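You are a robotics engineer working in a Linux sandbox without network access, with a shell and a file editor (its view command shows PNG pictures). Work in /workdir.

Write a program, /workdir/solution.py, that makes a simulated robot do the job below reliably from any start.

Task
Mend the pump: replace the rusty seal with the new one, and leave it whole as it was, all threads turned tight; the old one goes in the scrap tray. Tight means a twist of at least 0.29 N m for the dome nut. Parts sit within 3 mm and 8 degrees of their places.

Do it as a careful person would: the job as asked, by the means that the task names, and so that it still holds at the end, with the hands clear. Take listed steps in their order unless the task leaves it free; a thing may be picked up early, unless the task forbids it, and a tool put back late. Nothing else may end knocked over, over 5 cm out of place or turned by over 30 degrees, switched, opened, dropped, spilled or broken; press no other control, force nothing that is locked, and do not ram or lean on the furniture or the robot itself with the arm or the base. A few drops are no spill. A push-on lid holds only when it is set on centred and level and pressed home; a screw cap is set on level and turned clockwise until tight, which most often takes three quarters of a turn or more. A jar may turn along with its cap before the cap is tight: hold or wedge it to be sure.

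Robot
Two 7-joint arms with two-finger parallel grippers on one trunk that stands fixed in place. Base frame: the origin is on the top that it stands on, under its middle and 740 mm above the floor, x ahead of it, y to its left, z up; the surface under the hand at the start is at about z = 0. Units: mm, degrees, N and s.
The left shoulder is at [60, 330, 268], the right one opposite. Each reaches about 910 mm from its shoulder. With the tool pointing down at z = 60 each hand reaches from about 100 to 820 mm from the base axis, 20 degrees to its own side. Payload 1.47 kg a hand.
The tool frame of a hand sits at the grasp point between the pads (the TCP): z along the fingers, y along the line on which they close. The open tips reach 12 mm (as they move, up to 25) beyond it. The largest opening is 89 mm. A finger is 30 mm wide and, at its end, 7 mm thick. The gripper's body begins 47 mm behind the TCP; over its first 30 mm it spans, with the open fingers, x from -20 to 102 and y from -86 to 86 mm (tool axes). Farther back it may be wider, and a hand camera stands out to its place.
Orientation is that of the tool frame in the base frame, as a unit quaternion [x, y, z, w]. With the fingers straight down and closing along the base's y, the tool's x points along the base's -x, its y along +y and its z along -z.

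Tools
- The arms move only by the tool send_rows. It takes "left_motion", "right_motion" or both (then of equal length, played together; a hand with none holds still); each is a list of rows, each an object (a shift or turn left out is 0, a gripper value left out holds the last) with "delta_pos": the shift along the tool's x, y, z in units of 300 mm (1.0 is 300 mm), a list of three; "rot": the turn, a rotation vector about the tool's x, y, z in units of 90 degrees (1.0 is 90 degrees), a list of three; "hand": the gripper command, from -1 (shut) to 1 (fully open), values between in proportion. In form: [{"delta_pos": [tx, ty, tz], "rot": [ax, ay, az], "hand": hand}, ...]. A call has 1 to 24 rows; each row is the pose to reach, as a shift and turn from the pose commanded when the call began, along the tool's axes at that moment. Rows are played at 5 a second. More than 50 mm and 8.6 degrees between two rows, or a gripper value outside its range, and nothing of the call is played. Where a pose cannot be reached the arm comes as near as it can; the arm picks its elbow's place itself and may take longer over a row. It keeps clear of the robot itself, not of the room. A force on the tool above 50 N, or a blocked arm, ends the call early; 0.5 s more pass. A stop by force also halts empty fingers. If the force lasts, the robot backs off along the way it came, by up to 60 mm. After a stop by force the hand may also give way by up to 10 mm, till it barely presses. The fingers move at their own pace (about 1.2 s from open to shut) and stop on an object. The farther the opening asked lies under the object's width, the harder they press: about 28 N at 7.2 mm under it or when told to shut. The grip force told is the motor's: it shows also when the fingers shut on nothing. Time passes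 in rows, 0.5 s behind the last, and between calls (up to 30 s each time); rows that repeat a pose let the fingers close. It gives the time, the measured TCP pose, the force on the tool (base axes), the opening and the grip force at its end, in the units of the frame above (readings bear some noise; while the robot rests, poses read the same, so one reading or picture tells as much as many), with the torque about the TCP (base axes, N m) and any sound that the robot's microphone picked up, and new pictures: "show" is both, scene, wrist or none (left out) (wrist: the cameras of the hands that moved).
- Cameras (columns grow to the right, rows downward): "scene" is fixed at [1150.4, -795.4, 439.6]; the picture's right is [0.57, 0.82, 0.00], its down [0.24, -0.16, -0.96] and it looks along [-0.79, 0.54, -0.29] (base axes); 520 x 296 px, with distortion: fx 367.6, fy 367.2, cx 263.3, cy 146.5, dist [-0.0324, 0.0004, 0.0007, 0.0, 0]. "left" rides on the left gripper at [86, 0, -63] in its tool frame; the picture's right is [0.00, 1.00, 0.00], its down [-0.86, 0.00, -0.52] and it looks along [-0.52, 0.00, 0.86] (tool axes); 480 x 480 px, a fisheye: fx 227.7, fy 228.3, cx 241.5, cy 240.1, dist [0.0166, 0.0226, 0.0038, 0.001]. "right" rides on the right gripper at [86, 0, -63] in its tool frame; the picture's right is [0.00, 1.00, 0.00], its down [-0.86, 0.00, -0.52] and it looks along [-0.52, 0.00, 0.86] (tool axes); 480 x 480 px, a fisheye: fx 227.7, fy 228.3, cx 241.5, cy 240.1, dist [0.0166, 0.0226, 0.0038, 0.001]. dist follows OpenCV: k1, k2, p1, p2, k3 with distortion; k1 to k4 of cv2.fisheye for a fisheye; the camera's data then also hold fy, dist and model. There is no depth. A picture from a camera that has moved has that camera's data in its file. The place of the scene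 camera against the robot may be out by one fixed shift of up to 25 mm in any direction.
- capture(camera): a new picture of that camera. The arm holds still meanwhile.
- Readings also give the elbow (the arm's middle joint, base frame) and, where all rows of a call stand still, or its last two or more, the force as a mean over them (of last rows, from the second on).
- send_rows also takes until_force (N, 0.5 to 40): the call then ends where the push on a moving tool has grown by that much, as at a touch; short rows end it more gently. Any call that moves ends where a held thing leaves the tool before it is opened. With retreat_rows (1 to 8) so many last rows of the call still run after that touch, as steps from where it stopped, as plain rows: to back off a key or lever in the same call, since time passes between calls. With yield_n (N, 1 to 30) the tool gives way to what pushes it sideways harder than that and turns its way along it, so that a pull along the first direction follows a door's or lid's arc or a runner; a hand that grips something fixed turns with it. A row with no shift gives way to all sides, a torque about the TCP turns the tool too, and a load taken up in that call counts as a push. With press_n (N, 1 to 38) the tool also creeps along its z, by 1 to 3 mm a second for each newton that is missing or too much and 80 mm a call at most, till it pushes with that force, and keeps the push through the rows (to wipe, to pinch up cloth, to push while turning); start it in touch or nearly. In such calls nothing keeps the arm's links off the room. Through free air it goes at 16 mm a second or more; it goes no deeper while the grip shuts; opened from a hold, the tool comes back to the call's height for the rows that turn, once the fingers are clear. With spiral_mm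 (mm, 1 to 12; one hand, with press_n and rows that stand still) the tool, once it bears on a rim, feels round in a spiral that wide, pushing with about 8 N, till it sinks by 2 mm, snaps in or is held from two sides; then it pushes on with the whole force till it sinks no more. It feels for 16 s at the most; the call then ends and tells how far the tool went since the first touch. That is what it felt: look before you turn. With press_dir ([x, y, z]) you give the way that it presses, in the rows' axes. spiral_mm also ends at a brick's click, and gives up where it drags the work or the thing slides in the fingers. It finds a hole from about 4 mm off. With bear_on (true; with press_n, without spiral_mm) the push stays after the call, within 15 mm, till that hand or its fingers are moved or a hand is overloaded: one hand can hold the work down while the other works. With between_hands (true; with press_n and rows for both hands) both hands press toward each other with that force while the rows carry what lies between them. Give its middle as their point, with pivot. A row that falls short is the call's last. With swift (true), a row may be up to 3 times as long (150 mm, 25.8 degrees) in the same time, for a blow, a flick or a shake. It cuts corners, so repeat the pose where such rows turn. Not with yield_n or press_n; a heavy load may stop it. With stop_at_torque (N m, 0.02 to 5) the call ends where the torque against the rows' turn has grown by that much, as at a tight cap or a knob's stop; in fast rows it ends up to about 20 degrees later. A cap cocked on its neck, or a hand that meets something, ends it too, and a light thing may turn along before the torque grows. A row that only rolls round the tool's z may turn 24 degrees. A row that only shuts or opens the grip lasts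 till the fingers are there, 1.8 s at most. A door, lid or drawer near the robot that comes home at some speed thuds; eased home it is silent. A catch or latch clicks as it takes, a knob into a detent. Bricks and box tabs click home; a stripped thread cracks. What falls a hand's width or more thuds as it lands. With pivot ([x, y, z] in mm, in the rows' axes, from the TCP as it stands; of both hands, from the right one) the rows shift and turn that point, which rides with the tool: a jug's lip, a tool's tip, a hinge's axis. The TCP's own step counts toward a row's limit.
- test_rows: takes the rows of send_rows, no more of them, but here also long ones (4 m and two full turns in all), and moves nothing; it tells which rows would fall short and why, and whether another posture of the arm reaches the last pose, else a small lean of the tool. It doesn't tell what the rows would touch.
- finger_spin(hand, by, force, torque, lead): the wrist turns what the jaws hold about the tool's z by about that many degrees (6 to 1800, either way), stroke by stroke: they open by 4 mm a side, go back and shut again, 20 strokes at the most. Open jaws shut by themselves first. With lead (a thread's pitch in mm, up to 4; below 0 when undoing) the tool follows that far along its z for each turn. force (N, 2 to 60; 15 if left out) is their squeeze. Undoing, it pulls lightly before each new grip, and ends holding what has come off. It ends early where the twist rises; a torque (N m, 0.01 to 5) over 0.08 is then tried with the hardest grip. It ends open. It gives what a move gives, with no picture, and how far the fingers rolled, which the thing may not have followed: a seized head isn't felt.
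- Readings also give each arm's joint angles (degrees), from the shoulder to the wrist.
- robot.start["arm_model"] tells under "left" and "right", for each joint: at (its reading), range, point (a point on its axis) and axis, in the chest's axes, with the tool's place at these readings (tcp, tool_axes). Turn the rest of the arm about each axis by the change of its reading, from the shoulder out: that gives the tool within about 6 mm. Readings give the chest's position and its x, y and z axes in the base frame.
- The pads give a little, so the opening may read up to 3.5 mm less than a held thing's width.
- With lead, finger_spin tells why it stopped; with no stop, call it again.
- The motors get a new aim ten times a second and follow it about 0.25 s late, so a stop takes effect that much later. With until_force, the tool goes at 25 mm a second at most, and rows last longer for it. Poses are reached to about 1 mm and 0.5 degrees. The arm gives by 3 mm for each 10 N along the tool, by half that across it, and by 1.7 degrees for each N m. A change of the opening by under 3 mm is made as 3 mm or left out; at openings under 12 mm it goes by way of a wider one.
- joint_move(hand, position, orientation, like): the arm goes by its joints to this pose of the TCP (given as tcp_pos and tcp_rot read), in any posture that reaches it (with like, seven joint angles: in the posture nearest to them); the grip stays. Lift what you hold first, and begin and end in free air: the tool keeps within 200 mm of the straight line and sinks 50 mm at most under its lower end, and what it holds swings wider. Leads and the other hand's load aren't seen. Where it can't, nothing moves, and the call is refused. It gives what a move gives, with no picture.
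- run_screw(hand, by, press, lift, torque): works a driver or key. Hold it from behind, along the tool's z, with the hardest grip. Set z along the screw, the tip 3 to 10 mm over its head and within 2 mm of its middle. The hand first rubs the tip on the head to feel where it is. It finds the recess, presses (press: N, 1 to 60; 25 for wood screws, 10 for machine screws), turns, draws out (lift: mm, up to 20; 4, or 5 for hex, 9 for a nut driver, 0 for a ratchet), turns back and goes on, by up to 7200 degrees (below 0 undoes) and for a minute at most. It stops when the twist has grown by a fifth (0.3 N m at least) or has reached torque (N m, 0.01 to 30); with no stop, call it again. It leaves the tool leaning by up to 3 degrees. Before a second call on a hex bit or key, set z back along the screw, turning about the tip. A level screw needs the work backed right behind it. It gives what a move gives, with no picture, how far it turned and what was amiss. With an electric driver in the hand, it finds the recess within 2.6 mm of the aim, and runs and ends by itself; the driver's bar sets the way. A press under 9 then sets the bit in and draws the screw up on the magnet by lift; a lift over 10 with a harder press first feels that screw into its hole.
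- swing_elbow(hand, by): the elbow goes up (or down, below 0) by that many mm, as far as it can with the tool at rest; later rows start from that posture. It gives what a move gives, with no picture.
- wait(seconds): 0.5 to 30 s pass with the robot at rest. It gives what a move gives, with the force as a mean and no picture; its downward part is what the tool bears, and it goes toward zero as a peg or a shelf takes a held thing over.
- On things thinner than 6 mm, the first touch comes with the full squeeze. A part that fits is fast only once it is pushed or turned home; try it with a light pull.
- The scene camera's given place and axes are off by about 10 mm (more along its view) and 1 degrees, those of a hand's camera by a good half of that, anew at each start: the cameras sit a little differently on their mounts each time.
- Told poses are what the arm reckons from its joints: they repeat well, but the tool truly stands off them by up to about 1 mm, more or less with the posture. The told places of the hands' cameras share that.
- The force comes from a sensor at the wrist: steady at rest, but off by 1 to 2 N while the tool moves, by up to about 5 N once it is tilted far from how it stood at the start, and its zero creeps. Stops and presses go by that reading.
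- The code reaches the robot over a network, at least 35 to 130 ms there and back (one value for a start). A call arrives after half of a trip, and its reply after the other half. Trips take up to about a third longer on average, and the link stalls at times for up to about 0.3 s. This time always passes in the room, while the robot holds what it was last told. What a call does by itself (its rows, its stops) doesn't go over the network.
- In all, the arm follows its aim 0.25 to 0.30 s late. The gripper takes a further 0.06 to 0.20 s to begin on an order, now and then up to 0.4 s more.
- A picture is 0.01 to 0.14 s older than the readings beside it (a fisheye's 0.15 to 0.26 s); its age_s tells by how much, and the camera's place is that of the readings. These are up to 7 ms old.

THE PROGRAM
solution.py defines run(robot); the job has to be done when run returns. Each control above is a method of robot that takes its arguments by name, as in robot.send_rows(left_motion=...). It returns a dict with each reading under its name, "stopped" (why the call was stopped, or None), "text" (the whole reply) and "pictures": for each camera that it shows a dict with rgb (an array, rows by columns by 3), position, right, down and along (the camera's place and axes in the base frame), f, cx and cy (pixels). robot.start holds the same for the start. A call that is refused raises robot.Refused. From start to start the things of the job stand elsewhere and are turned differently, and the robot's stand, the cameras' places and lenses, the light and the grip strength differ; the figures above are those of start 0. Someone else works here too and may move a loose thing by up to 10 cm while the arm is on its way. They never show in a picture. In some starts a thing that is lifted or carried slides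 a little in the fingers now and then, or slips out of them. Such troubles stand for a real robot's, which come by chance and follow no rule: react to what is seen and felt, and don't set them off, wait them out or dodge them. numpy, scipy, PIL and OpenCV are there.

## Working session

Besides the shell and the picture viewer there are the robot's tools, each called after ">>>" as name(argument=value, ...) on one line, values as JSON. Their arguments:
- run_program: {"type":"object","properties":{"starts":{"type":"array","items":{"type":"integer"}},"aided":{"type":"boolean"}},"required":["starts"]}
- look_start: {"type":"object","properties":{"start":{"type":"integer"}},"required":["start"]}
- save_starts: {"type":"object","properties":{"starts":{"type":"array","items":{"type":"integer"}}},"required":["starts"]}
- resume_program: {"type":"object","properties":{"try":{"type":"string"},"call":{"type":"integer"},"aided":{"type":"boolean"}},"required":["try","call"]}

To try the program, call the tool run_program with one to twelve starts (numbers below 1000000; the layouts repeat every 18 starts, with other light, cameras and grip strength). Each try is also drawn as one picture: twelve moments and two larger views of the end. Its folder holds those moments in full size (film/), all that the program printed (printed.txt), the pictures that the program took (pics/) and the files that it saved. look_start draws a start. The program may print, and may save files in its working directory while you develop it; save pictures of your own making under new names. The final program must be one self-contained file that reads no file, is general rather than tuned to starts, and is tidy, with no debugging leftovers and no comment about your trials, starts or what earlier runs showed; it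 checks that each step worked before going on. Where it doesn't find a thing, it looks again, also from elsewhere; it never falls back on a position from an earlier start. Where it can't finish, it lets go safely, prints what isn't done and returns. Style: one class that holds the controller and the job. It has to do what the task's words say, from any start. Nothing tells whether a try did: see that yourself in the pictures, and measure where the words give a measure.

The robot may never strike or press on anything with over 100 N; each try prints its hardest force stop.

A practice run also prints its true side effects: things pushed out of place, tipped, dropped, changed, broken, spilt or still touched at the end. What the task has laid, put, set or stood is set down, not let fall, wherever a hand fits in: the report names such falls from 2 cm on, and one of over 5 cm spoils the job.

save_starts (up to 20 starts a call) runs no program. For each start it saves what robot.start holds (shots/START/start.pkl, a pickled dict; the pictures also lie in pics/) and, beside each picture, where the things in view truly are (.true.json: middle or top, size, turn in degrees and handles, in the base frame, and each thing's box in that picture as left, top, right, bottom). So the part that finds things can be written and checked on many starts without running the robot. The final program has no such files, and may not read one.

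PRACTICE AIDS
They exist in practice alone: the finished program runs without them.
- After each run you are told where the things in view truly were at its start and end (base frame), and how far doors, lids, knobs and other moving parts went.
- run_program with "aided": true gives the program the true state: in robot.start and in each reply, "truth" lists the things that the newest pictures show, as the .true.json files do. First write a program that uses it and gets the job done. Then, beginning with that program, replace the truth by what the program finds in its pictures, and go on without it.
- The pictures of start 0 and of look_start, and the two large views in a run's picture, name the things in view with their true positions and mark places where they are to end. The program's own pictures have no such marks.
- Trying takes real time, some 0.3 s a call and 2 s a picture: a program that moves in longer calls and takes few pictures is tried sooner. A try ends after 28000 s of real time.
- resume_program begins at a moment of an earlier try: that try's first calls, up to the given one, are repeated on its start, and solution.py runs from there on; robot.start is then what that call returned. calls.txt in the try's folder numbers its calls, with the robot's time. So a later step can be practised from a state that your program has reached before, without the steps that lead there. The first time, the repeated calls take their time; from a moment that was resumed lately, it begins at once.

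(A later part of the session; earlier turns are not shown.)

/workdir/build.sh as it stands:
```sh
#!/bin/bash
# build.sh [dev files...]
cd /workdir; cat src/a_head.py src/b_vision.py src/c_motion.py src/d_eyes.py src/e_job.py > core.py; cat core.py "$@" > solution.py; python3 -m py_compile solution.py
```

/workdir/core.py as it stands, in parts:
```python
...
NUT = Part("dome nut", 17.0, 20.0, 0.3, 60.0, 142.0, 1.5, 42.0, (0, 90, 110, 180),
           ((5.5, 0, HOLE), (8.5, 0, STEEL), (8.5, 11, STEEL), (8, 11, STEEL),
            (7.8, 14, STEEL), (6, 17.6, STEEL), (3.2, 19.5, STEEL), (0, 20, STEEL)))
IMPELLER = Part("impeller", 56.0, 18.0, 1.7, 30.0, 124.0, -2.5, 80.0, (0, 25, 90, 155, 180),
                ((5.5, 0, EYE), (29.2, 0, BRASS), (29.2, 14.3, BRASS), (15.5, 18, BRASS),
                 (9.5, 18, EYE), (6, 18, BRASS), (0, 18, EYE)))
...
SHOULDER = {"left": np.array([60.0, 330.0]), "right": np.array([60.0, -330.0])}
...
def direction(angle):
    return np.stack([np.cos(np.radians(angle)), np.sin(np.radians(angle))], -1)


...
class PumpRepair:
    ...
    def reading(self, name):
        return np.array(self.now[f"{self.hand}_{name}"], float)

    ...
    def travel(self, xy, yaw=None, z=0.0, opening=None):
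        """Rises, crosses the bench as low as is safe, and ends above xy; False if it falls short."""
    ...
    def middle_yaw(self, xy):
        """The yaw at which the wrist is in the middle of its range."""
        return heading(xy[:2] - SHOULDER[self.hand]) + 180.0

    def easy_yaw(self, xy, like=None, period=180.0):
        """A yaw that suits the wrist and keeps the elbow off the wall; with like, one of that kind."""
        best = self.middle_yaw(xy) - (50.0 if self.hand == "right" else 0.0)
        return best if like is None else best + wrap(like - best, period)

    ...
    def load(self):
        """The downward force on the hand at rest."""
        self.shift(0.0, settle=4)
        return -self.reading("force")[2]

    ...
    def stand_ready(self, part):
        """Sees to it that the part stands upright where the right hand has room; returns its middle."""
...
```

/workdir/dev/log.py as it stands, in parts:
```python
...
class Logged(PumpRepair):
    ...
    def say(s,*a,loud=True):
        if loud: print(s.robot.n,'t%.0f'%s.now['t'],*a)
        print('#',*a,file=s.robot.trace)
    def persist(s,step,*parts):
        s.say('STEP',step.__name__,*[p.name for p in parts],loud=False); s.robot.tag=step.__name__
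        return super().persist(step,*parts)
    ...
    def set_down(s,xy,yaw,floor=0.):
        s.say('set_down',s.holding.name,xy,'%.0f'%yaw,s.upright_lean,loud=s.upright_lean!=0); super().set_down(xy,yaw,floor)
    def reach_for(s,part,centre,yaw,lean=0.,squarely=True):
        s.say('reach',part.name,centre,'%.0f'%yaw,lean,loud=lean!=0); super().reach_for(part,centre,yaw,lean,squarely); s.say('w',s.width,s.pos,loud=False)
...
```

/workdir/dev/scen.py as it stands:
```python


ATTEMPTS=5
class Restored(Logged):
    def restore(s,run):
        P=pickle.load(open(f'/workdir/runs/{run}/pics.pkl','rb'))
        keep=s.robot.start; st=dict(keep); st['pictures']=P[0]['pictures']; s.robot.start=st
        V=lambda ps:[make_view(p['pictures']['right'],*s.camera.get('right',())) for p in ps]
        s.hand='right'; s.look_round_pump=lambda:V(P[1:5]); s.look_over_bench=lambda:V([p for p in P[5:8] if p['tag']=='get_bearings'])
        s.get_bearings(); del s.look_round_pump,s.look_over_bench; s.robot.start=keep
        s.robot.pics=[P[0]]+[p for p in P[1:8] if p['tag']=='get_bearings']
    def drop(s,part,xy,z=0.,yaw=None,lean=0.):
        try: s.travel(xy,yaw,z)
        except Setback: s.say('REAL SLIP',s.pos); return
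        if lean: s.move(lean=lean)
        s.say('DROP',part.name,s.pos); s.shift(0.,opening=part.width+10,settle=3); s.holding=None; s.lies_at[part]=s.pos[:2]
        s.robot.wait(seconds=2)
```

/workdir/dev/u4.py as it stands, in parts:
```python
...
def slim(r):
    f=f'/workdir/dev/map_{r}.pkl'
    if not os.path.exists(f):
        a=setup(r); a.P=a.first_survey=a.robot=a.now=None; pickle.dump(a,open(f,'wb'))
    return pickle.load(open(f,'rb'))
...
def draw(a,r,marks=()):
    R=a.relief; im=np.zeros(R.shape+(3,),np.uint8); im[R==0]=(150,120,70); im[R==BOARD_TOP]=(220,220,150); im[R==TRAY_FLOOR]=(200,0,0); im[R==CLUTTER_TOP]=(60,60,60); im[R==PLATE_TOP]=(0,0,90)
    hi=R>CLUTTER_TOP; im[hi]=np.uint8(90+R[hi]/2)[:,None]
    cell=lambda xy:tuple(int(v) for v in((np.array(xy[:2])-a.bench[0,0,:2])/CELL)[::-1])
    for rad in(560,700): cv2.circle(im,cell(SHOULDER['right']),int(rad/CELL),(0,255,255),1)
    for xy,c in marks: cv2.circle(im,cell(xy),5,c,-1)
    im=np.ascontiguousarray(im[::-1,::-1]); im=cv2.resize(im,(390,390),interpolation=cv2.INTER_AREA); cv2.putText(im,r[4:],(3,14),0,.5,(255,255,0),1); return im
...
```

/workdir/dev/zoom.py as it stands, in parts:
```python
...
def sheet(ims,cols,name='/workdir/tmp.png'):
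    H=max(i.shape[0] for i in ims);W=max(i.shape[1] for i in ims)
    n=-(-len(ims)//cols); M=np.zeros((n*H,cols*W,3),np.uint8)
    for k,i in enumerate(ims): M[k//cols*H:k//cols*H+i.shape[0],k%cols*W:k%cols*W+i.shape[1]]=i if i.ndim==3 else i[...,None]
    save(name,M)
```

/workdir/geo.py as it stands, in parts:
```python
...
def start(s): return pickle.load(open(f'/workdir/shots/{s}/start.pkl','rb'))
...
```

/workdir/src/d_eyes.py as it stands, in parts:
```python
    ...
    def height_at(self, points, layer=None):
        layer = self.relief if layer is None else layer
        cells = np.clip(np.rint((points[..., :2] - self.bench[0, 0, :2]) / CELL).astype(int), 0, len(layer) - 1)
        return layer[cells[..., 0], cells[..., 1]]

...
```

```bash
cd /workdir && grep -n "J" runs/044_start64/trace.txt | awk '{for(i=1;i<=NF;i++) if($i ~ /^J-?[0-9]+\//){split(substr($i,2),a,"/"); if(a[3]>75||a[3]<-75) print}}' | cut -c1-220 | sed -n '1,12p;$p'; cat runs/044_start64/printed.txt | head -60 | cut -c1-200
```

```text
402:377 791.8 send_r r [315.5, -55.6, 129.5] y259 F [4.7, -0.3, 0.6] Tz 0.6 w 57.8 e-267/405 J107/-64/-81 l58 U the right forearm leant on something, up to 38 N stopped in row 9 (right hand): the arm was blocked (forearm
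845:768 1645.6 send_r r [313.4, -57.7, 116.1] y259 F [4.8, 0.0, 1.1] Tz 0.62 w 56.1 e-249/393 J111/-67/-80 l55 U the right forearm leant on something, up to 36 N stopped in row 9 (right hand): the arm was blocked (forear
891:807 1732.6 send_r r [301.5, -37.1, 94.1] y179 F [3.1, 0.2, -1.3] Tz 0.01 w 56.1 e-219/529 J-12/-29/81 l50 
892:808 1734.4 send_r r [301.0, -37.3, 53.1] y179 F [3.2, 0.0, -1.3] Tz 0.03 w 56.1 e-194/502 J-28/-36/98 l50 
893:809 1736.9 send_r r [301.2, -36.9, 25.1] y179 F [2.8, 0.0, 0.7] Tz 0.01 w 56.1 e-181/471 J-34/-44/105 l50 U
894:810 1738.0 send_r r [301.2, -36.9, 25.1] y179 F [3.0, 0.4, 1.4] Tz 0.01 w 56.1 e-182/470 J-34/-44/105 l50 U
895:811 1738.9 send_r r [301.1, -37.2, 25.6] y179 F [3.4, 0.0, -1.6] Tz 0.03 w 56.1 e-182/470 J-34/-44/105 l50 
896:812 1740.4 send_r r [301.2, -37.1, 25.6] y179 F [3.2, 0.1, 0.1] Tz 0.02 w 70.3 e-184/469 J-34/-44/105 l50 
897:813 1742.0 send_r r [301.0, -37.5, 60.5] y179 F [3.3, 0.2, 0.2] Tz 0.01 w 70.3 e-199/506 J-25/-35/95 l50 
1217:1096 2366.5 send_r r [314.0, -56.1, 61.6] y259 F [5.3, -0.1, 3.2] Tz 0.72 w 71.9 e-110/552 J105/12/-76 l62 
1568:1406 3057.5 send_r r [314.1, -56.6, 61.6] y259 F [5.1, -1.3, 3.2] Tz 0.74 w 71.3 e-112/553 J105/12/-77 l62 
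1802:1615 3496.5 send_r r [313.7, -56.8, 63.0] y258 F [5.3, -2.1, 2.6] Tz 0.79 w 71.9 e-115/554 J106/11/-78 l62 
1975:1780 3756.4 send_r r [476.4, -431.9, 373.4] y121 F [1.3, -1.9, 1.2] Tz 0.05 w 88.4 e-112/513 J159/-24/-168 l0  right hand out of reach, approached as far as the arm can: row 3 (row 3: joint 5, 6 at its end (1 is at 
23 t56 axis [ 388.3 -248.1] yaw 135.0 ([389.0, -247.0, 76.0], 135.0, 0) seal [ 232. -192.] tray [ 532. -477.]
31 t70 proud dome nut -1.0 0.0
63 t118 wring 1 [0.13, 0.25, 0.25, 0.3, 0.09, 0.06, 0.15, 0.09] 17.2
246 t559 locate new seal left [ 230. -190.    9.] [0. 0. 1.] ([230.0, -191.0, 9.0], -110.0, 0)
362 t748 locate impeller right [318.  -38.5   7. ] [ 0.  0. -1.] ([319.0, -37.0, 9.0], 178.0, 0)
362 t748 reach impeller [308.7 -34.8   7. ] 158 -25.0
373 t779 set_down impeller [318. -38.] 259 62.0
   ! 377 the right forearm leant on something, up to 38 N stopped in row 9 (right hand): the arm was blocked (forearm on something outside); the commanded pose is now t
Setback: stopped in row 9 (right hand): the arm was blocked (forearm on something outside); the commanded pose is now the measured one
377 t792 set_down impeller [318. -38.] 259 62.0
404 t841 locate impeller right [316.  -35.5  33.2] [0.2 1.  0. ] ([316.0, -39.0, 29.0], -11.0, 90)
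404 t841 reach impeller [314.3 -45.3  33.2] 260 -25.0
414 t867 set_down impeller [318. -38.] 179 50.0
432 t901 locate impeller right [302.5 -38.   11. ] [ 0.  0. -1.] ([304.0, -37.0, 9.0], -29.0, 180)
432 t901 reach impeller [292.5 -38.1  11. ] 180 -25.0
443 t931 set_down impeller [318. -38.] 259 62.0
462 t969 locate impeller right [317.5 -46.   33.2] [-0.2 -1.   0. ] ([319.0, -40.0, 29.0], -12.0, 90)
462 t969 reach impeller [315.8 -55.8  33.2] 260 -25.0
475 t1002 set_down impeller [318. -38.] 179 50.0
493 t1035 locate impeller right [309.5 -40.    7. ] [ 0.  0. -1.] ([310.0, -39.0, 9.0], -146.0, 0)
493 t1035 reach impeller [299.5 -39.9   7. ] 179 -25.0
505 t1068 set_down impeller [318. -38.] 259 62.0
524 t1106 locate impeller right [319.5 -35.5  33.2] [0.2 1.  0. ] ([319.0, -39.0, 29.0], -12.0, 90)
524 t1106 reach impeller [317.8 -45.3  33.2] 260 -25.0
534 t1136 set_down impeller [318. -38.] 179 50.0
552 t1169 locate impeller right [305. -39.  11.] [ 0.  0. -1.] ([306.0, -38.0, 9.0], -31.0, 180)
552 t1169 reach impeller [295. -39.  11.] 180 -25.0
566 t1204 set_down impeller [318. -38.] 259 62.0
585 t1242 locate impeller right [319.5 -45.   39.2] [0.2 1.  0. ] ([318.0, -40.0, 29.0], -12.0, 90)
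585 t1242 reach impeller [317.8 -54.8  39.2] 260 -25.0
595 t1271 set_down impeller [318. -38.] 179 50.0
Setback: could not stand the impeller in a clear place
622 t1318 locate impeller right [313.  -38.5   7. ] [ 0.  0. -1.] ([314.0, -37.0, 9.0], -151.0, 0)
622 t1318 reach impeller [303.2 -36.6   7. ] 169 -25.0
636 t1353 set_down impeller [318. -38.] 259 62.0
655 t1392 locate impeller right [322.5 -41.   41.2] [0.2 1.  0. ] ([319.0, -39.0, 29.0], -12.0, 90)
655 t1392 reach impeller [320.8 -50.8  41.2] 260 -25.0
668 t1425 set_down impeller [318. -38.] 179 50.0
686 t1458 locate impeller right [313.5 -40.   13. ] [ 0.  0. -1.] ([314.0, -39.0, 9.0], -33.0, 180)
686 t1458 reach impeller [303.7 -38.1  13. ] 169 -25.0
700 t1493 set_down impeller [318. -38.] 259 62.0
722 t1536 locate impeller right [315.5 -44.   33.2] [-0.2 -1.   0. ] ([318.0, -37.0, 29.0], -11.0, 90)
722 t1536 reach impeller [313.8 -53.8  33.2] 260 -25.0
735 t1569 set_down impeller [318. -38.] 179 50.0
753 t1602 locate impeller right [309.5 -37.    7. ] [ 0.  0. -1.] ([310.0, -36.0, 9.0], -160.0, 0)
753 t1602 reach impeller [299.7 -35.2   7. ] 170 -25.0
764 t1634 set_down impeller [318. -38.] 259 62.0
   ! 768 the right forearm leant on something, up to 36 N stopped in row 9 (right hand): the arm was blocked (forearm on something outside); the commanded pose is now t
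Setback: stopped in row 9 (right hand): the arm was blocked (forearm on something outside); the commanded pose is now the measured one
768 t1646 set_down impeller [318. -38.] 259 62.0
793 t1692 locate impeller right [319.  -36.   33.2] [0.2 1.  0. ] ([319.0, -40.0, 29.0], -11.0, 90)
793 t1692 reach impeller [317.3 -45.8  33.2] 260 -25.0
803 t1722 set_down impeller [318. -38.] 179 50.0
821 t1755 locate impeller right [305.  -37.5  11. ] [ 0.  0. -1.] ([308.0, -37.0, 22.0], -32.0, 165)
821 t1755 reach impeller [295.  -37.5  11. ] 180 -25.0
833 t1787 set_down impeller [318. -38.] 259 62.0
852 t1826 locate impeller right [318.  -46.5  33.2] [-0.2 -1.   0. ] ([319.0, -40.0, 29.0], -12.0, 90)
852 t1826 reach impeller [316.3 -56.3  33.2] 260 -25.0
862 t1856 set_down impeller [318. -38.] 179 50.0
880 t1889 locate impeller right [309.5 -38.5   7. ] [ 0.  0. -1.] ([310.0, -38.0, 9.0], -151.0, 0)
```

```bash
cd /workdir && grep -n "^# \(set_down\|locate dome\|axis\)" runs/044_start64/trace.txt | head -8; tail -5 runs/044_start64/trace.txt | cut -c1-250; tail -3 runs/044_start64/calls.txt | cut -c1-200; sed -n '1778,1783p' runs/044_start64/calls.txt | cut -c1-200;  grep -n "^# \(locate\|reach\|set_down\)" runs/045_start39/trace.txt | cut -c1-200; cat dev/u4.py
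```

```text
20:# axis [ 388.3 -248.1] yaw 135.0 ([389.0, -247.0, 76.0], 135.0, 0) seal [ 232. -192.] tray [ 532. -477.]
55:# axis [ 388.6 -247.6]
77:# set_down dome nut [274.  28.] 219 0.0
133:# set_down impeller [318. -38.] 179 0.0
207:# set_down rusty seal [ 535.5 -480.5] 135 0.0
274:# set_down new seal [202.  38.] 116 0.0
398:# set_down impeller [318. -38.] 259 62.0
404:# set_down impeller [318. -38.] 259 62.0
1777 3748.7 send_r r [387.8, -246.2, 199.7] y255 F [1.1, -2.0, 1.5] Tz 0.05 w 88.4 e-155/392 J132/-68/-71 l0  the right upper arm leant on something, up to 5 N
# STEP rest
1778 3749.7 swing_ r [387.7, -246.3, 199.9] y255 F [1.2, -1.9, 1.6] Tz 0.05 w 88.4 e-156/392 J132/-68/-71 l0 
1779 3755.2 send_r r [474.6, -419.7, 363.6] y129 F [0.9, -1.9, 1.1] Tz 0.05 w 88.4 e-140/509 J138/-29/-127 l-0  the right upper arm leant on something, up to 5 N
1780 3756.4 send_r r [476.4, -431.9, 373.4] y121 F [1.3, -1.9, 1.2] Tz 0.05 w 88.4 e-112/513 J159/-24/-168 l0  right hand out of reach, approached as far as the arm can: row 3 (row 3: joint 5, 6 at its end (1 is at the shoulder); short by 4.0 mm and 
1868 3749.7 s swing_elbow
1869 3755.2 s send_rows
1870 3756.4 s send_rows
1778 3606.0 s send_rows
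1779 3607.7 s send_rows
1780 3609.2 s swing_elbow
1781 3614.5 s send_rows
1782 3615.5 s swing_elbow
1783 3616.4 s send_rows
79:# set_down dome nut [ 634. -634.] 152 0.0
135:# set_down impeller [184.  56.] 202 0.0
164:# locate impeller right [ 362. -101.    7.] [-0. -0. -1.] ([362.0, -100.0, 9.0], -128.0, 180)
166:# reach impeller [ 369.3 -107.8    7. ] 317 -25.0
180:# set_down impeller [ 600. -224.] 151 62.0
199:# locate impeller right [ 594.  -221.5   29.2] [-0.9  0.5  0. ] ([598.0, -222.0, 29.0], 62.0, 90)
201:# reach impeller [ 585.3 -216.5   29.2] 150 -25.0
217:# set_down impeller [ 600. -224.] 141 50.0
234:# locate impeller right [ 590. -216.    7.] [0. 0. 1.] ([590.0, -215.0, 9.0], 52.0, 0)
287:# set_down rusty seal [ 536.5 -482.5] 135 0.0
323:# locate new seal right [364.5  30.5  19. ] [0. 0. 1.] ([364.0, 32.0, 21.0], -179.0, 0)
330:# reach new seal [364.5  30.5  19. ] 260 0.0
344:# set_down new seal [188.  46.] 201 0.0
358:# locate new seal right [188.5  46.    9. ] [0. 0. 1.] ([188.0, 47.0, 9.0], 121.0, 0)
359:# reach new seal [188.5  46.    9. ] 246 0.0
454:# locate impeller right [ 589.5 -216.     7. ] [0. 0. 1.] ([590.0, -215.0, 9.0], 52.0, 0)
455:# reach impeller [ 589.5 -216.     9. ] 187 0.0
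579:# locate dome nut right [ 635.5 -632.5   10. ] [0. 0. 1.] ([636.0, -632.0, 10.0], -22.0, 0)
580:# reach dome nut [ 635.5 -632.5   10. ] 162 0.0
619:# locate dome nut right [ 482.6 -311.4   10. ] [0. 0. 1.] ([483.0, -311.0, 10.0], 82.0, 0)
621:# reach dome nut [ 482.6 -311.4   10. ] 133 0.0
635:# set_down dome nut [ 634. -634.] 102 0.0
650:# locate dome nut right [ 634.  -634.5   10. ] [0. 0. 1.] ([634.0, -634.0, 10.0], 42.0, 0)
651:# reach dome nut [ 634.  -634.5   10. ] 162 0.0
695:# locate dome nut right [ 525.6 -361.5   10. ] [0. 0. 1.] ([526.0, -361.0, 10.0], 123.0, 0)
697:# reach dome nut [ 525.6 -361.5   10. ] 96 0.0
710:# set_down dome nut [ 634. -634.] 102 0.0
724:# locate dome nut right [ 634. -634.   10.] [0. 0. 1.] ([635.0, -633.0, 10.0], 127.0, 0)
725:# reach dome nut [ 634. -634.   10.] 162 0.0
from dev.off import *
import os,glob
from multiprocessing import Pool
def slim(r):
    f=f'/workdir/dev/map_{r}.pkl'
    if not os.path.exists(f):
        a=setup(r); a.P=a.first_survey=a.robot=a.now=None; pickle.dump(a,open(f,'wb'))
    return pickle.load(open(f,'rb'))
RUNS=[d.split('/')[-2] for k in('032','042','044') for d in sorted(glob.glob(f'/workdir/runs/{k}_*/pics.pkl'))]
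def draw(a,r,marks=()):
    R=a.relief; im=np.zeros(R.shape+(3,),np.uint8); im[R==0]=(150,120,70); im[R==BOARD_TOP]=(220,220,150); im[R==TRAY_FLOOR]=(200,0,0); im[R==CLUTTER_TOP]=(60,60,60); im[R==PLATE_TOP]=(0,0,90)
    hi=R>CLUTTER_TOP; im[hi]=np.uint8(90+R[hi]/2)[:,None]
    cell=lambda xy:tuple(int(v) for v in((np.array(xy[:2])-a.bench[0,0,:2])/CELL)[::-1])
    for rad in(560,700): cv2.circle(im,cell(SHOULDER['right']),int(rad/CELL),(0,255,255),1)
    for xy,c in marks: cv2.circle(im,cell(xy),5,c,-1)
    im=np.ascontiguousarray(im[::-1,::-1]); im=cv2.resize(im,(390,390),interpolation=cv2.INTER_AREA); cv2.putText(im,r[4:],(3,14),0,.5,(255,255,0),1); return im
if __name__=='__main__':
    with Pool(2) as p: A=p.map(slim,RUNS,1)
    ims=[];seen=set()
    for r,a in zip(RUNS[::-1],A[::-1]):
        k=int(r[9:])%18
        if k in seen: continue
        seen.add(k); m=[(a.lies_at[NEW_SEAL],(0,0,255))] if NEW_SEAL in a.lies_at else []
        for part,c in((NUT,(255,255,255)),(IMPELLER,(255,255,0))):
            xy=a.free_spot(part); a.lies_at[part]=xy; m.append((xy,c))
        ims.append(draw(a,r,m))
    sheet(ims[:16],4)
```

```bash
cd /workdir && cat > dev/s8.py <<'E'
class Scenario(Restored):
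    def main(s):
        first=pickle.load(open('/workdir/shots/0/start.pkl','rb'))
        s.restore('044_start64'); s.axis=np.array([388.6,-247.6]); s.hand='right'
        s.robot.start=dict(s.robot.start); s.robot.start['right_joint angles']=first['right_joint angles']
        def st(t): s.say(t,s.pos,'yaw %.0f'%s.yaw,s.reading('elbow'),s.reading('joint angles'))
        st('begin'); ok=s.travel(s.axis,s.easy_yaw(s.axis)); st('after %s'%ok)
        s.lies_at={NUT:np.array([274.,28.]),IMPELLER:np.array([312.,-38.])}
        for far in (725,750):
            c=s.stand_ready(NUT); s.reach_for(NUT,c,s.easy_yaw(c)); 
            xy=SHOULDER['right']+far*direction(-20.); s.say('far',xy,s.height_at(xy))
            s.set_down(xy,s.middle_yaw(xy)); st('far')
            s.persist(s.stand_ready,NUT); st('back')
E
./build.sh dev/log.py dev/scen.py dev/s8.py; python3 - <<'E'
from dev.u4 import *
a=slim('044_start64'); sheet([draw(a,'044_start64',[(SHOULDER['right']+725*direction(-20.),(255,255,255))])],1)
E
```

```text
(no output)
```

View /workdir/tmp.png

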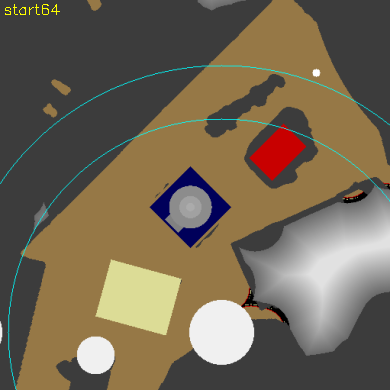

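>>> resume_program(try="044_start64", call=1870, aided=true)

```text
start 64: the program ran to its end; ended at 4085 s after 191 calls; force stops 0; side effects: none; picture: runs/046_start64/film.png
truly, at the start (base frame, mm): new seal middle [230.0, -191.0, 9.0], turned -110.0 degrees; impeller middle [389.0, -247.0, 133.0], turned 135.0 degrees; dome nut middle [389.0, -247.0, 152.0], turned 135.0 degrees; rusty seal middle [389.0, -247.0, 115.0], turned 135.0 degrees; scrap tray top [537.0, -481.0, 4.0], turned 135.0 degrees; leaflet middle [294.0, -578.0, 133.0], turned 114.0 degrees; coolant pump middle [389.0, -247.0, 76.0], turned 135.0 degrees; scrap tray middle [537.0, -481.0, 14.0], turned 135.0 degrees
truly, at the end (base frame, mm): new seal middle [389.0, -247.0, 115.0], turned 10.0 degrees; impeller middle [320.0, -40.0, 29.0], turned 167.0 degrees; dome nut middle [281.0, 61.0, 10.0], turned 129.0 degrees; rusty seal middle [536.0, -481.0, 13.0], turned 135.0 degrees; scrap tray top [538.0, -481.0, 4.0], turned 135.0 degrees; spares board middle [154.0, -112.0, 6.0], turned 164.0 degrees; coolant pump middle [389.0, -247.0, 76.0], turned 135.0 degrees
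0 t3756 axis [ 388.3 -248.1] yaw 45.0 ([389.0, -247.0, 76.0], 135.0, 0) seal [ 232. -192.] tray [ 532. -477.]
0 t3756 begin [ 476.7 -432.   373.7] yaw 121 [ 221.9 -380.1  512. ] [ 158.9  -24.8 -167.6   60.3  175.2  -94.9 -130.9]
3 t3765 after True [ 387.6 -247.4  200.1] yaw 144 [ 162.  -377.1  544.1] [ 128.1  -18.  -101.5  115.9  160.   -62.3 -108.6]
23 t3808 far [ 741.3 -578. ] 0.0
   ! 27 the right upper arm leant on something, up to 41 N
   ! 28 the right upper arm leant on something, up to 11 N
   ! 32 the right upper arm leant on something, up to 4 N
33 t3834 far [ 739.1 -576.2   59.9] yaw 160 [ 340.  -427.2  295.1] [-17.3  74.8 -10.9  26.2  10.2  79.6  -2. ]
   ! 34 the right upper arm leant on something, up to 4 N
   ! 35 the right upper arm leant on something, up to 4 N
41 t3849 reach dome nut [ 744.2 -568.3   14. ] 50 -25.0
53 t3876 set_down dome nut [242.  36.] 204 -25.0
73 t3919 back [241.9  36.5  80.1] yaw 239 [  97. -272.  558.] [ 38.9   3.4  24.6 140.8  -2.4  36.    6.9]
89 t3956 far [ 764.8 -586.5] 0.0
   ! 93 right hand out of reach, approached as far as the arm can: row 5 (row 5: the arm is stretched; short by 13.0 m
   ! 94 right hand out of reach, approached as far as the arm can: row 4 (row 4: the arm is stretched; short by 10.0 m
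99 t3981 far [ 759.3 -513.6   60.6] yaw 163 [ 345.9 -403.9  304.1] [-14.5  73.   -0.2  29.2  -0.2  77.8   2.6]
114 t4015 reach dome nut [ 763.  -523.1   14. ] 115 35.0
128 t4043 set_down dome nut [290.  62.] 190 35.0
148 t4085 back [290.   62.   79.3] yaw 235 [ 127.  -247.   545.9] [ 42.3  11.1  17.2 131.   -4.9  38.7   8.4]
elbow min -211 z 276 J3 168 t 4085.2 calls 148 cpu 36
```

```bash
cd /workdir && sed -n 1,75p runs/046_start64/trace.txt | cut -c1-230; sed -n 1,8p runs/046_start64/calls.txt; tail -200 runs/046_start64/calls.txt | head -20
```

```text
0 3756.0 start r [476.7, -432.0, 373.7] y121 F [1.1, -1.9, 1.2] Tz 0.05 w 88.4 e-112/512 J159/-25/-168 l0  right hand out of reach, approached as far as the arm can: row 3 (row 3: joint 5, 6 at its end (1 is at the shoulder); shor
# axis [ 388.3 -248.1] yaw 45.0 ([389.0, -247.0, 76.0], 135.0, 0) seal [ 232. -192.] tray [ 532. -477.]
# begin [ 476.7 -432.   373.7] yaw 121 [ 221.9 -380.1  512. ] [ 158.9  -24.8 -167.6   60.3  175.2  -94.9 -130.9]
1 3761.6 swing_ r [476.5, -432.4, 373.4] y121 F [1.0, -1.9, 1.3] Tz 0.05 w 88.4 e-112/512 J159/-25/-168 l-0 
2 3762.5 send_r r [475.9, -432.3, 373.1] y121 F [1.1, -2.0, 1.2] Tz 0.05 w 88.4 e-112/514 J159/-24/-168 l0 
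3 3765.3 send_r r [387.6, -247.4, 200.1] y144 F [1.0, -1.8, 1.5] Tz 0.05 w 88.4 e-152/544 J128/-18/-102 l-0 
# after True [ 387.6 -247.4  200.1] yaw 144 [ 162.  -377.1  544.1] [ 128.1  -18.  -101.5  115.9  160.   -62.3 -108.6]
4 3766.5 swing_ r [388.0, -247.4, 200.4] y144 F [1.3, -1.9, 1.0] Tz 0.04 w 88.4 e-144/549 J133/-13/-110 l-0 
5 3768.9 send_r r [388.0, -248.2, 330.2] y144 F [1.2, -2.0, 1.2] Tz 0.05 w 88.4 e-165/546 J119/-19/-87 l-0 
6 3773.5 joint_ r [480.0, -439.7, 380.1] y115 F [1.2, -1.8, 1.1] Tz 0.05 w 88.4 e-211/564 J26/-10/-37 l0 
7 3778.8 send_r r [273.6, 28.8, 80.9] y144 F [1.2, -2.1, 1.3] Tz 0.05 w 88.4 e-117/556 J54/5/5 l-0 
8 3779.9 send_r r [273.9, 28.6, 81.0] y144 F [1.3, -2.2, 1.4] Tz 0.05 w 88.4 e-117/556 J54/4/5 l-0 
10 3784.5 send_r r [274.5, 28.0, 80.0] y234 F [1.1, -2.0, 1.3] Tz 0.05 w 88.4 e-117/556 J48/4/11 l0 
11 3785.6 send_r r [274.4, 28.0, 80.0] y234 F [1.1, -2.0, 1.4] Tz 0.05 w 88.4 e-117/556 J48/4/11 l0 
# locate dome nut right [274.5  27.5  14. ] [0. 0. 1.] ([275.0, 29.0, 10.0], -21.0, 0)
# reach dome nut [274.5  27.5  10. ] 189 0.0
13 3793.0 send_r r [274.4, 27.7, 79.9] y189 F [1.3, -1.8, 1.4] Tz 0.05 w 41.6 e-117/556 J50/4/9 l-0 
14 3794.1 send_r r [274.4, 27.7, 79.7] y189 F [1.2, -2.0, 1.6] Tz 0.05 w 41.6 e-117/556 J50/4/9 l-0 
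15 3796.8 send_r r [274.0, 27.8, 37.4] y189 F [1.0, -2.1, 1.3] Tz 0.05 w 41.6 e-86/546 J56/11/3 l-0 
16 3798.7 send_r r [274.2, 27.7, 23.7] y189 F [1.5, -2.0, 1.9] Tz 0.05 w 41.9 e-76/541 J56/13/3 l-0 U
17 3799.9 send_r r [273.9, 27.8, 23.6] y189 F [1.1, -1.9, 1.3] Tz 0.04 w 41.9 e-76/541 J56/13/3 l0 U
18 3801.0 send_r r [274.7, 26.7, 25.4] y189 F [1.1, -1.8, 1.3] Tz 0.05 w 41.6 e-78/542 J56/13/3 l0 
19 3802.0 send_r r [274.8, 27.8, 26.5] y189 F [1.0, -1.9, 1.3] Tz 0.05 w 41.6 e-78/542 J56/13/3 l0 
20 3803.1 send_r r [273.8, 28.1, 25.5] y189 F [1.0, -2.1, 1.3] Tz 0.05 w 41.6 e-77/542 J56/13/3 l0 
21 3804.2 send_r r [274.7, 26.7, 25.3] y189 F [1.1, -1.8, 1.4] Tz 0.05 w 41.6 e-78/542 J56/13/3 l0 
22 3805.8 send_r r [274.6, 26.8, 25.2] y189 F [1.1, -1.8, 1.4] Tz 0.05 w 41.6 e-78/542 J56/13/3 l0 
23 3807.9 send_r r [274.6, 26.8, 25.2] y189 F [1.0, -1.7, 1.5] Tz 0.05 w 19.5 e-78/542 J56/13/3 l0 
# w 19.5 [274.6  26.8  25.2]
# far [ 741.3 -578. ] 0.0
# set_down dome nut [ 741.3 -578. ] 160 0.0
24 3810.2 send_r r [275.1, 27.3, 80.6] y189 F [1.0, -1.8, 0.8] Tz 0.05 w 19.5 e-118/556 J55/4/4 l0 
25 3815.6 send_r r [533.6, -77.0, 98.8] y179 F [0.9, -2.1, 0.7] Tz 0.05 w 19.5 e-37/521 J34/22/-6 l0 
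26 3821.1 send_r r [740.0, -485.9, 80.9] y163 F [1.0, -2.0, 1.0] Tz 0.05 w 19.5 e-29/381 J-6/58/-13 l-0 
27 3824.4 send_r r [739.6, -575.7, 82.1] y160 F [0.9, -2.0, 1.1] Tz 0.05 w 19.5 e-65/290 J-18/76/-11 l0  the right upper arm leant on something, up to 41 N
28 3825.8 send_r r [739.1, -576.2, 53.5] y160 F [1.2, -2.1, 0.9] Tz 0.06 w 19.5 e-61/309 J-17/72/-11 l0  the right upper arm leant on something, up to 11 N
29 3828.4 send_r r [739.6, -576.1, 24.9] y160 F [1.0, -1.7, 1.9] Tz 0.06 w 19.5 e-59/298 J-17/74/-11 l0 U
30 3829.8 send_r r [739.7, -577.8, 24.9] y160 F [0.8, -2.2, 1.7] Tz 0.05 w 19.5 e-60/295 J-17/75/-11 l0 U
31 3830.6 send_r r [738.9, -576.1, 25.0] y160 F [1.0, -1.7, 1.5] Tz 0.05 w 19.5 e-60/289 J-17/76/-11 l-0 
32 3832.1 send_r r [738.9, -576.1, 25.0] y160 F [0.9, -1.9, 1.1] Tz 0.05 w 33.7 e-59/292 J-17/75/-11 l-0  the right upper arm leant on something, up to 4 N
33 3833.8 send_r r [739.1, -576.2, 59.9] y160 F [0.7, -1.9, 0.9] Tz 0.06 w 33.7 e-62/295 J-17/75/-11 l-0 
# far [ 739.1 -576.2   59.9] yaw 160 [ 340.  -427.2  295.1] [-17.3  74.8 -10.9  26.2  10.2  79.6  -2. ]
# STEP stand_ready dome nut
34 3834.8 send_r r [739.0, -576.1, 80.7] y160 F [0.8, -1.9, 1.1] Tz 0.06 w 33.7 e-65/293 J-18/75/-10 l-0  the right upper arm leant on something, up to 4 N
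35 3840.3 send_r r [720.7, -569.9, 80.1] y33 F [0.8, -2.0, 1.1] Tz 0.06 w 88.4 e-42/363 J-9/62/-26 l0  the right upper arm leant on something, up to 4 N
36 3842.4 send_r r [718.2, -569.4, 80.8] y15 F [0.9, -2.0, 1.2] Tz 0.05 w 88.4 e-38/369 J-7/61/-28 l-0 
37 3843.5 send_r r [718.1, -569.4, 80.6] y15 F [0.9, -1.9, 1.1] Tz 0.05 w 88.4 e-38/368 J-7/61/-28 l-0 
39 3848.0 send_r r [718.0, -569.9, 79.7] y105 F [0.9, -1.8, 1.1] Tz 0.05 w 88.4 e-55/374 J-13/59/-14 l0 
40 3849.1 send_r r [718.1, -569.7, 79.7] y105 F [0.8, -1.8, 0.9] Tz 0.05 w 88.4 e-55/374 J-13/59/-14 l0 
# locate dome nut right [ 737.8 -576.    14. ] [0. 0. 1.] ([739.0, -576.0, 10.0], -50.0, 0)
#  test right hand would fall short: row 2 (row 2: the arm is stretched; short by 7.0 mm and 7.0 degrees; another posture of the
#  test right hand would fall short: row 2 (row 2: the arm is stretched; short by 8.0 mm and 14.0 degrees; another posture of th
#  test right hand would fall short: row 2 (row 2: the arm is stretched; short by 9.0 mm and 16.0 degrees; another posture of th
#  test right hand would fall short: row 2 (row 2: the arm is stretched; short by 8.0 mm and 16.0 degrees; another posture of th
#  test right hand would fall short: row 2 (row 2: the arm is stretched; short by 6.0 mm and 6.0 degrees; another posture of the
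#  test right hand would fall short: row 2 (row 2: the arm is stretched; short by 5.0 mm and 5.0 degrees; another posture of the
#  test right hand would fall short: row 2 (row 2: the arm is stretched; short by 7.0 mm and 11.0 degrees; another posture of th
#  test right hand would fall short: row 2 (row 2: the arm is stretched; short by 6.0 mm and 20.0 degrees; another posture of th
#  test right hand would fall short: row 2 (row 2: the arm is stretched; short by 6.0 mm and 9.0 degrees; another posture of the
#  test right hand would fall short: row 2, 3, 4 (row 2: the arm is stretched; short by 8.0 mm and 71.0 degrees; another posture
#  test right hand would fall short: row 2 (row 2: the arm is stretched; short by 7.0 mm and 16.0 degrees; another posture of th
#  test right hand would fall short: row 2, 3, 4 (row 2: the arm is stretched; short by 9.0 mm and 93.0 degrees; another posture
#  test right hand would fall short: row 2, 3, 4 (row 2: the arm is stretched; short by 9.0 mm and 100.0 degrees; another postur
#  test right hand would fall short: row 2 (row 2: the arm is stretched; short by 4.0 mm and 8.0 degrees; another posture of the
#  test right hand would fall short: row 2 (row 2: the arm is stretched; short by 4.0 mm and 12.0 degrees; another posture of th
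#  test right hand would fall short: row 2, 3, 4 (row 2: joint 7 at its end (1 is at the shoulder); short by 5.0 mm and 46.0 deg
#  test every row is in reach
# reach dome nut [ 744.2 -568.3   14. ] 50 -25.0
42 3858.8 send_r r [726.2, -589.8, 85.6] y50 F [0.9, -1.8, 1.0] Tz 0.06 w 41.6 e-59/339 J-14/67/-21 l-0 
43 3859.8 send_r r [726.1, -589.7, 85.7] y50 F [0.8, -1.8, 1.0] Tz 0.05 w 41.6 e-59/339 J-14/67/-21 l-0 
44 3861.4 send_r r [725.9, -589.2, 86.6] y50 F [2.1, -1.7, 1.4] Tz 0.23 w 41.6 e-98/387 J-23/56/-9 l-25 
45 3864.3 send_r r [737.9, -575.8, 45.9] y50 F [2.0, -2.0, 1.4] Tz 0.24 w 41.6 e-88/365 J-22/61/-9 l-25 
46 3866.3 send_r r [738.0, -575.2, 27.2] y50 F [2.3, -1.9, 1.9] Tz 0.22 w 41.6 e-87/356 J-22/63/-8 l-25 U
47 3867.4 send_r r [738.1, -575.3, 27.2] y50 F [0.7, -1.2, 4.7] Tz 0.23 w 41.9 e-87/356 J-22/63/-8 l-25 
48 3868.5 send_r r [737.8, -575.4, 29.0] y50 F [2.0, -1.7, 1.5] Tz 0.22 w 41.6 e-88/357 J-22/63/-8 l-25 
49 3869.5 send_r r [737.9, -575.4, 29.0] y50 F [2.1, -1.9, 1.5] Tz 0.24 w 41.6 e-88/357 J-22/63/-8 l-25 
1 5.6 s send_rows
2 9.1 s send_rows
3 14.5 s send_rows
4 19.8 s send_rows
5 25.1 s send_rows
6 26.1 s send_rows
7 26.2 s capture
8 30.7 s send_rows
1861 3737.0 s send_rows
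1862 3738.1 s send_rows
1863 3739.7 s send_rows
1864 3741.2 s swing_elbow
1865 3746.4 s send_rows
1866 3747.4 s swing_elbow
1867 3748.3 s send_rows
1868 3749.2 s swing_elbow
1869 3754.7 s send_rows
1870 3756.0 s send_rows
1871 3761.6 s swing_elbow
1872 3762.5 s send_rows
1873 3765.3 s send_rows
1874 3766.5 s swing_elbow
1875 3768.9 s send_rows
1876 3773.5 s joint_move
1877 3778.8 s send_rows
1878 3779.9 s send_rows
1879 3780.0 s capture
1880 3784.5 s send_rows
```

View /workdir/runs/046_start64/film.png

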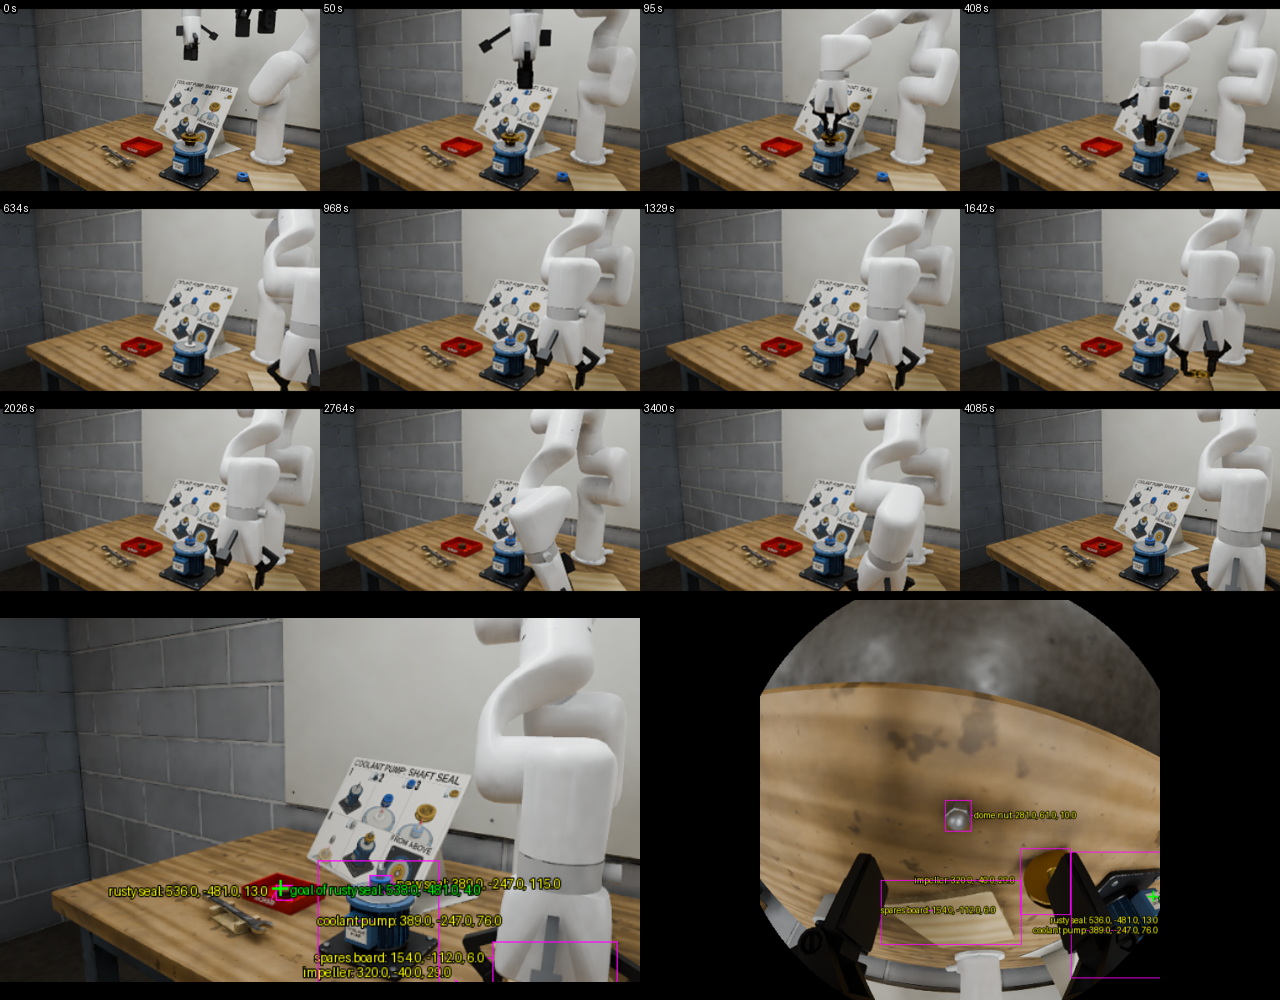

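```bash
cd /workdir && ./build.sh && cmp core.py solution.py && awk 'length>120' solution.py; python3 - <<'E'
import ast,re
s=open('/workdir/solution.py').read(); t=ast.parse(s)
names=[n.name for n in ast.walk(t) if isinstance(n,(ast.FunctionDef,ast.ClassDef))]+[x.id for n in t.body if isinstance(n,ast.Assign) for g in n.targets for x in ast.walk(g) if isinstance(x,ast.Name)]
print('unused:',[n for n in names if len(re.findall(r'\b'+n+r'\b',s))<2]); print('open(' in s,'pickle' in s,'truth' in s)
E
cp solution.py old/solution_run047.py; rm -rf old/src_run047; cp -r src old/src_run047; md5sum solution.py
```

```text
unused: ['__init__']
False False False
1ed2958947f6053ad2ff35faf87619e9  solution.py
```

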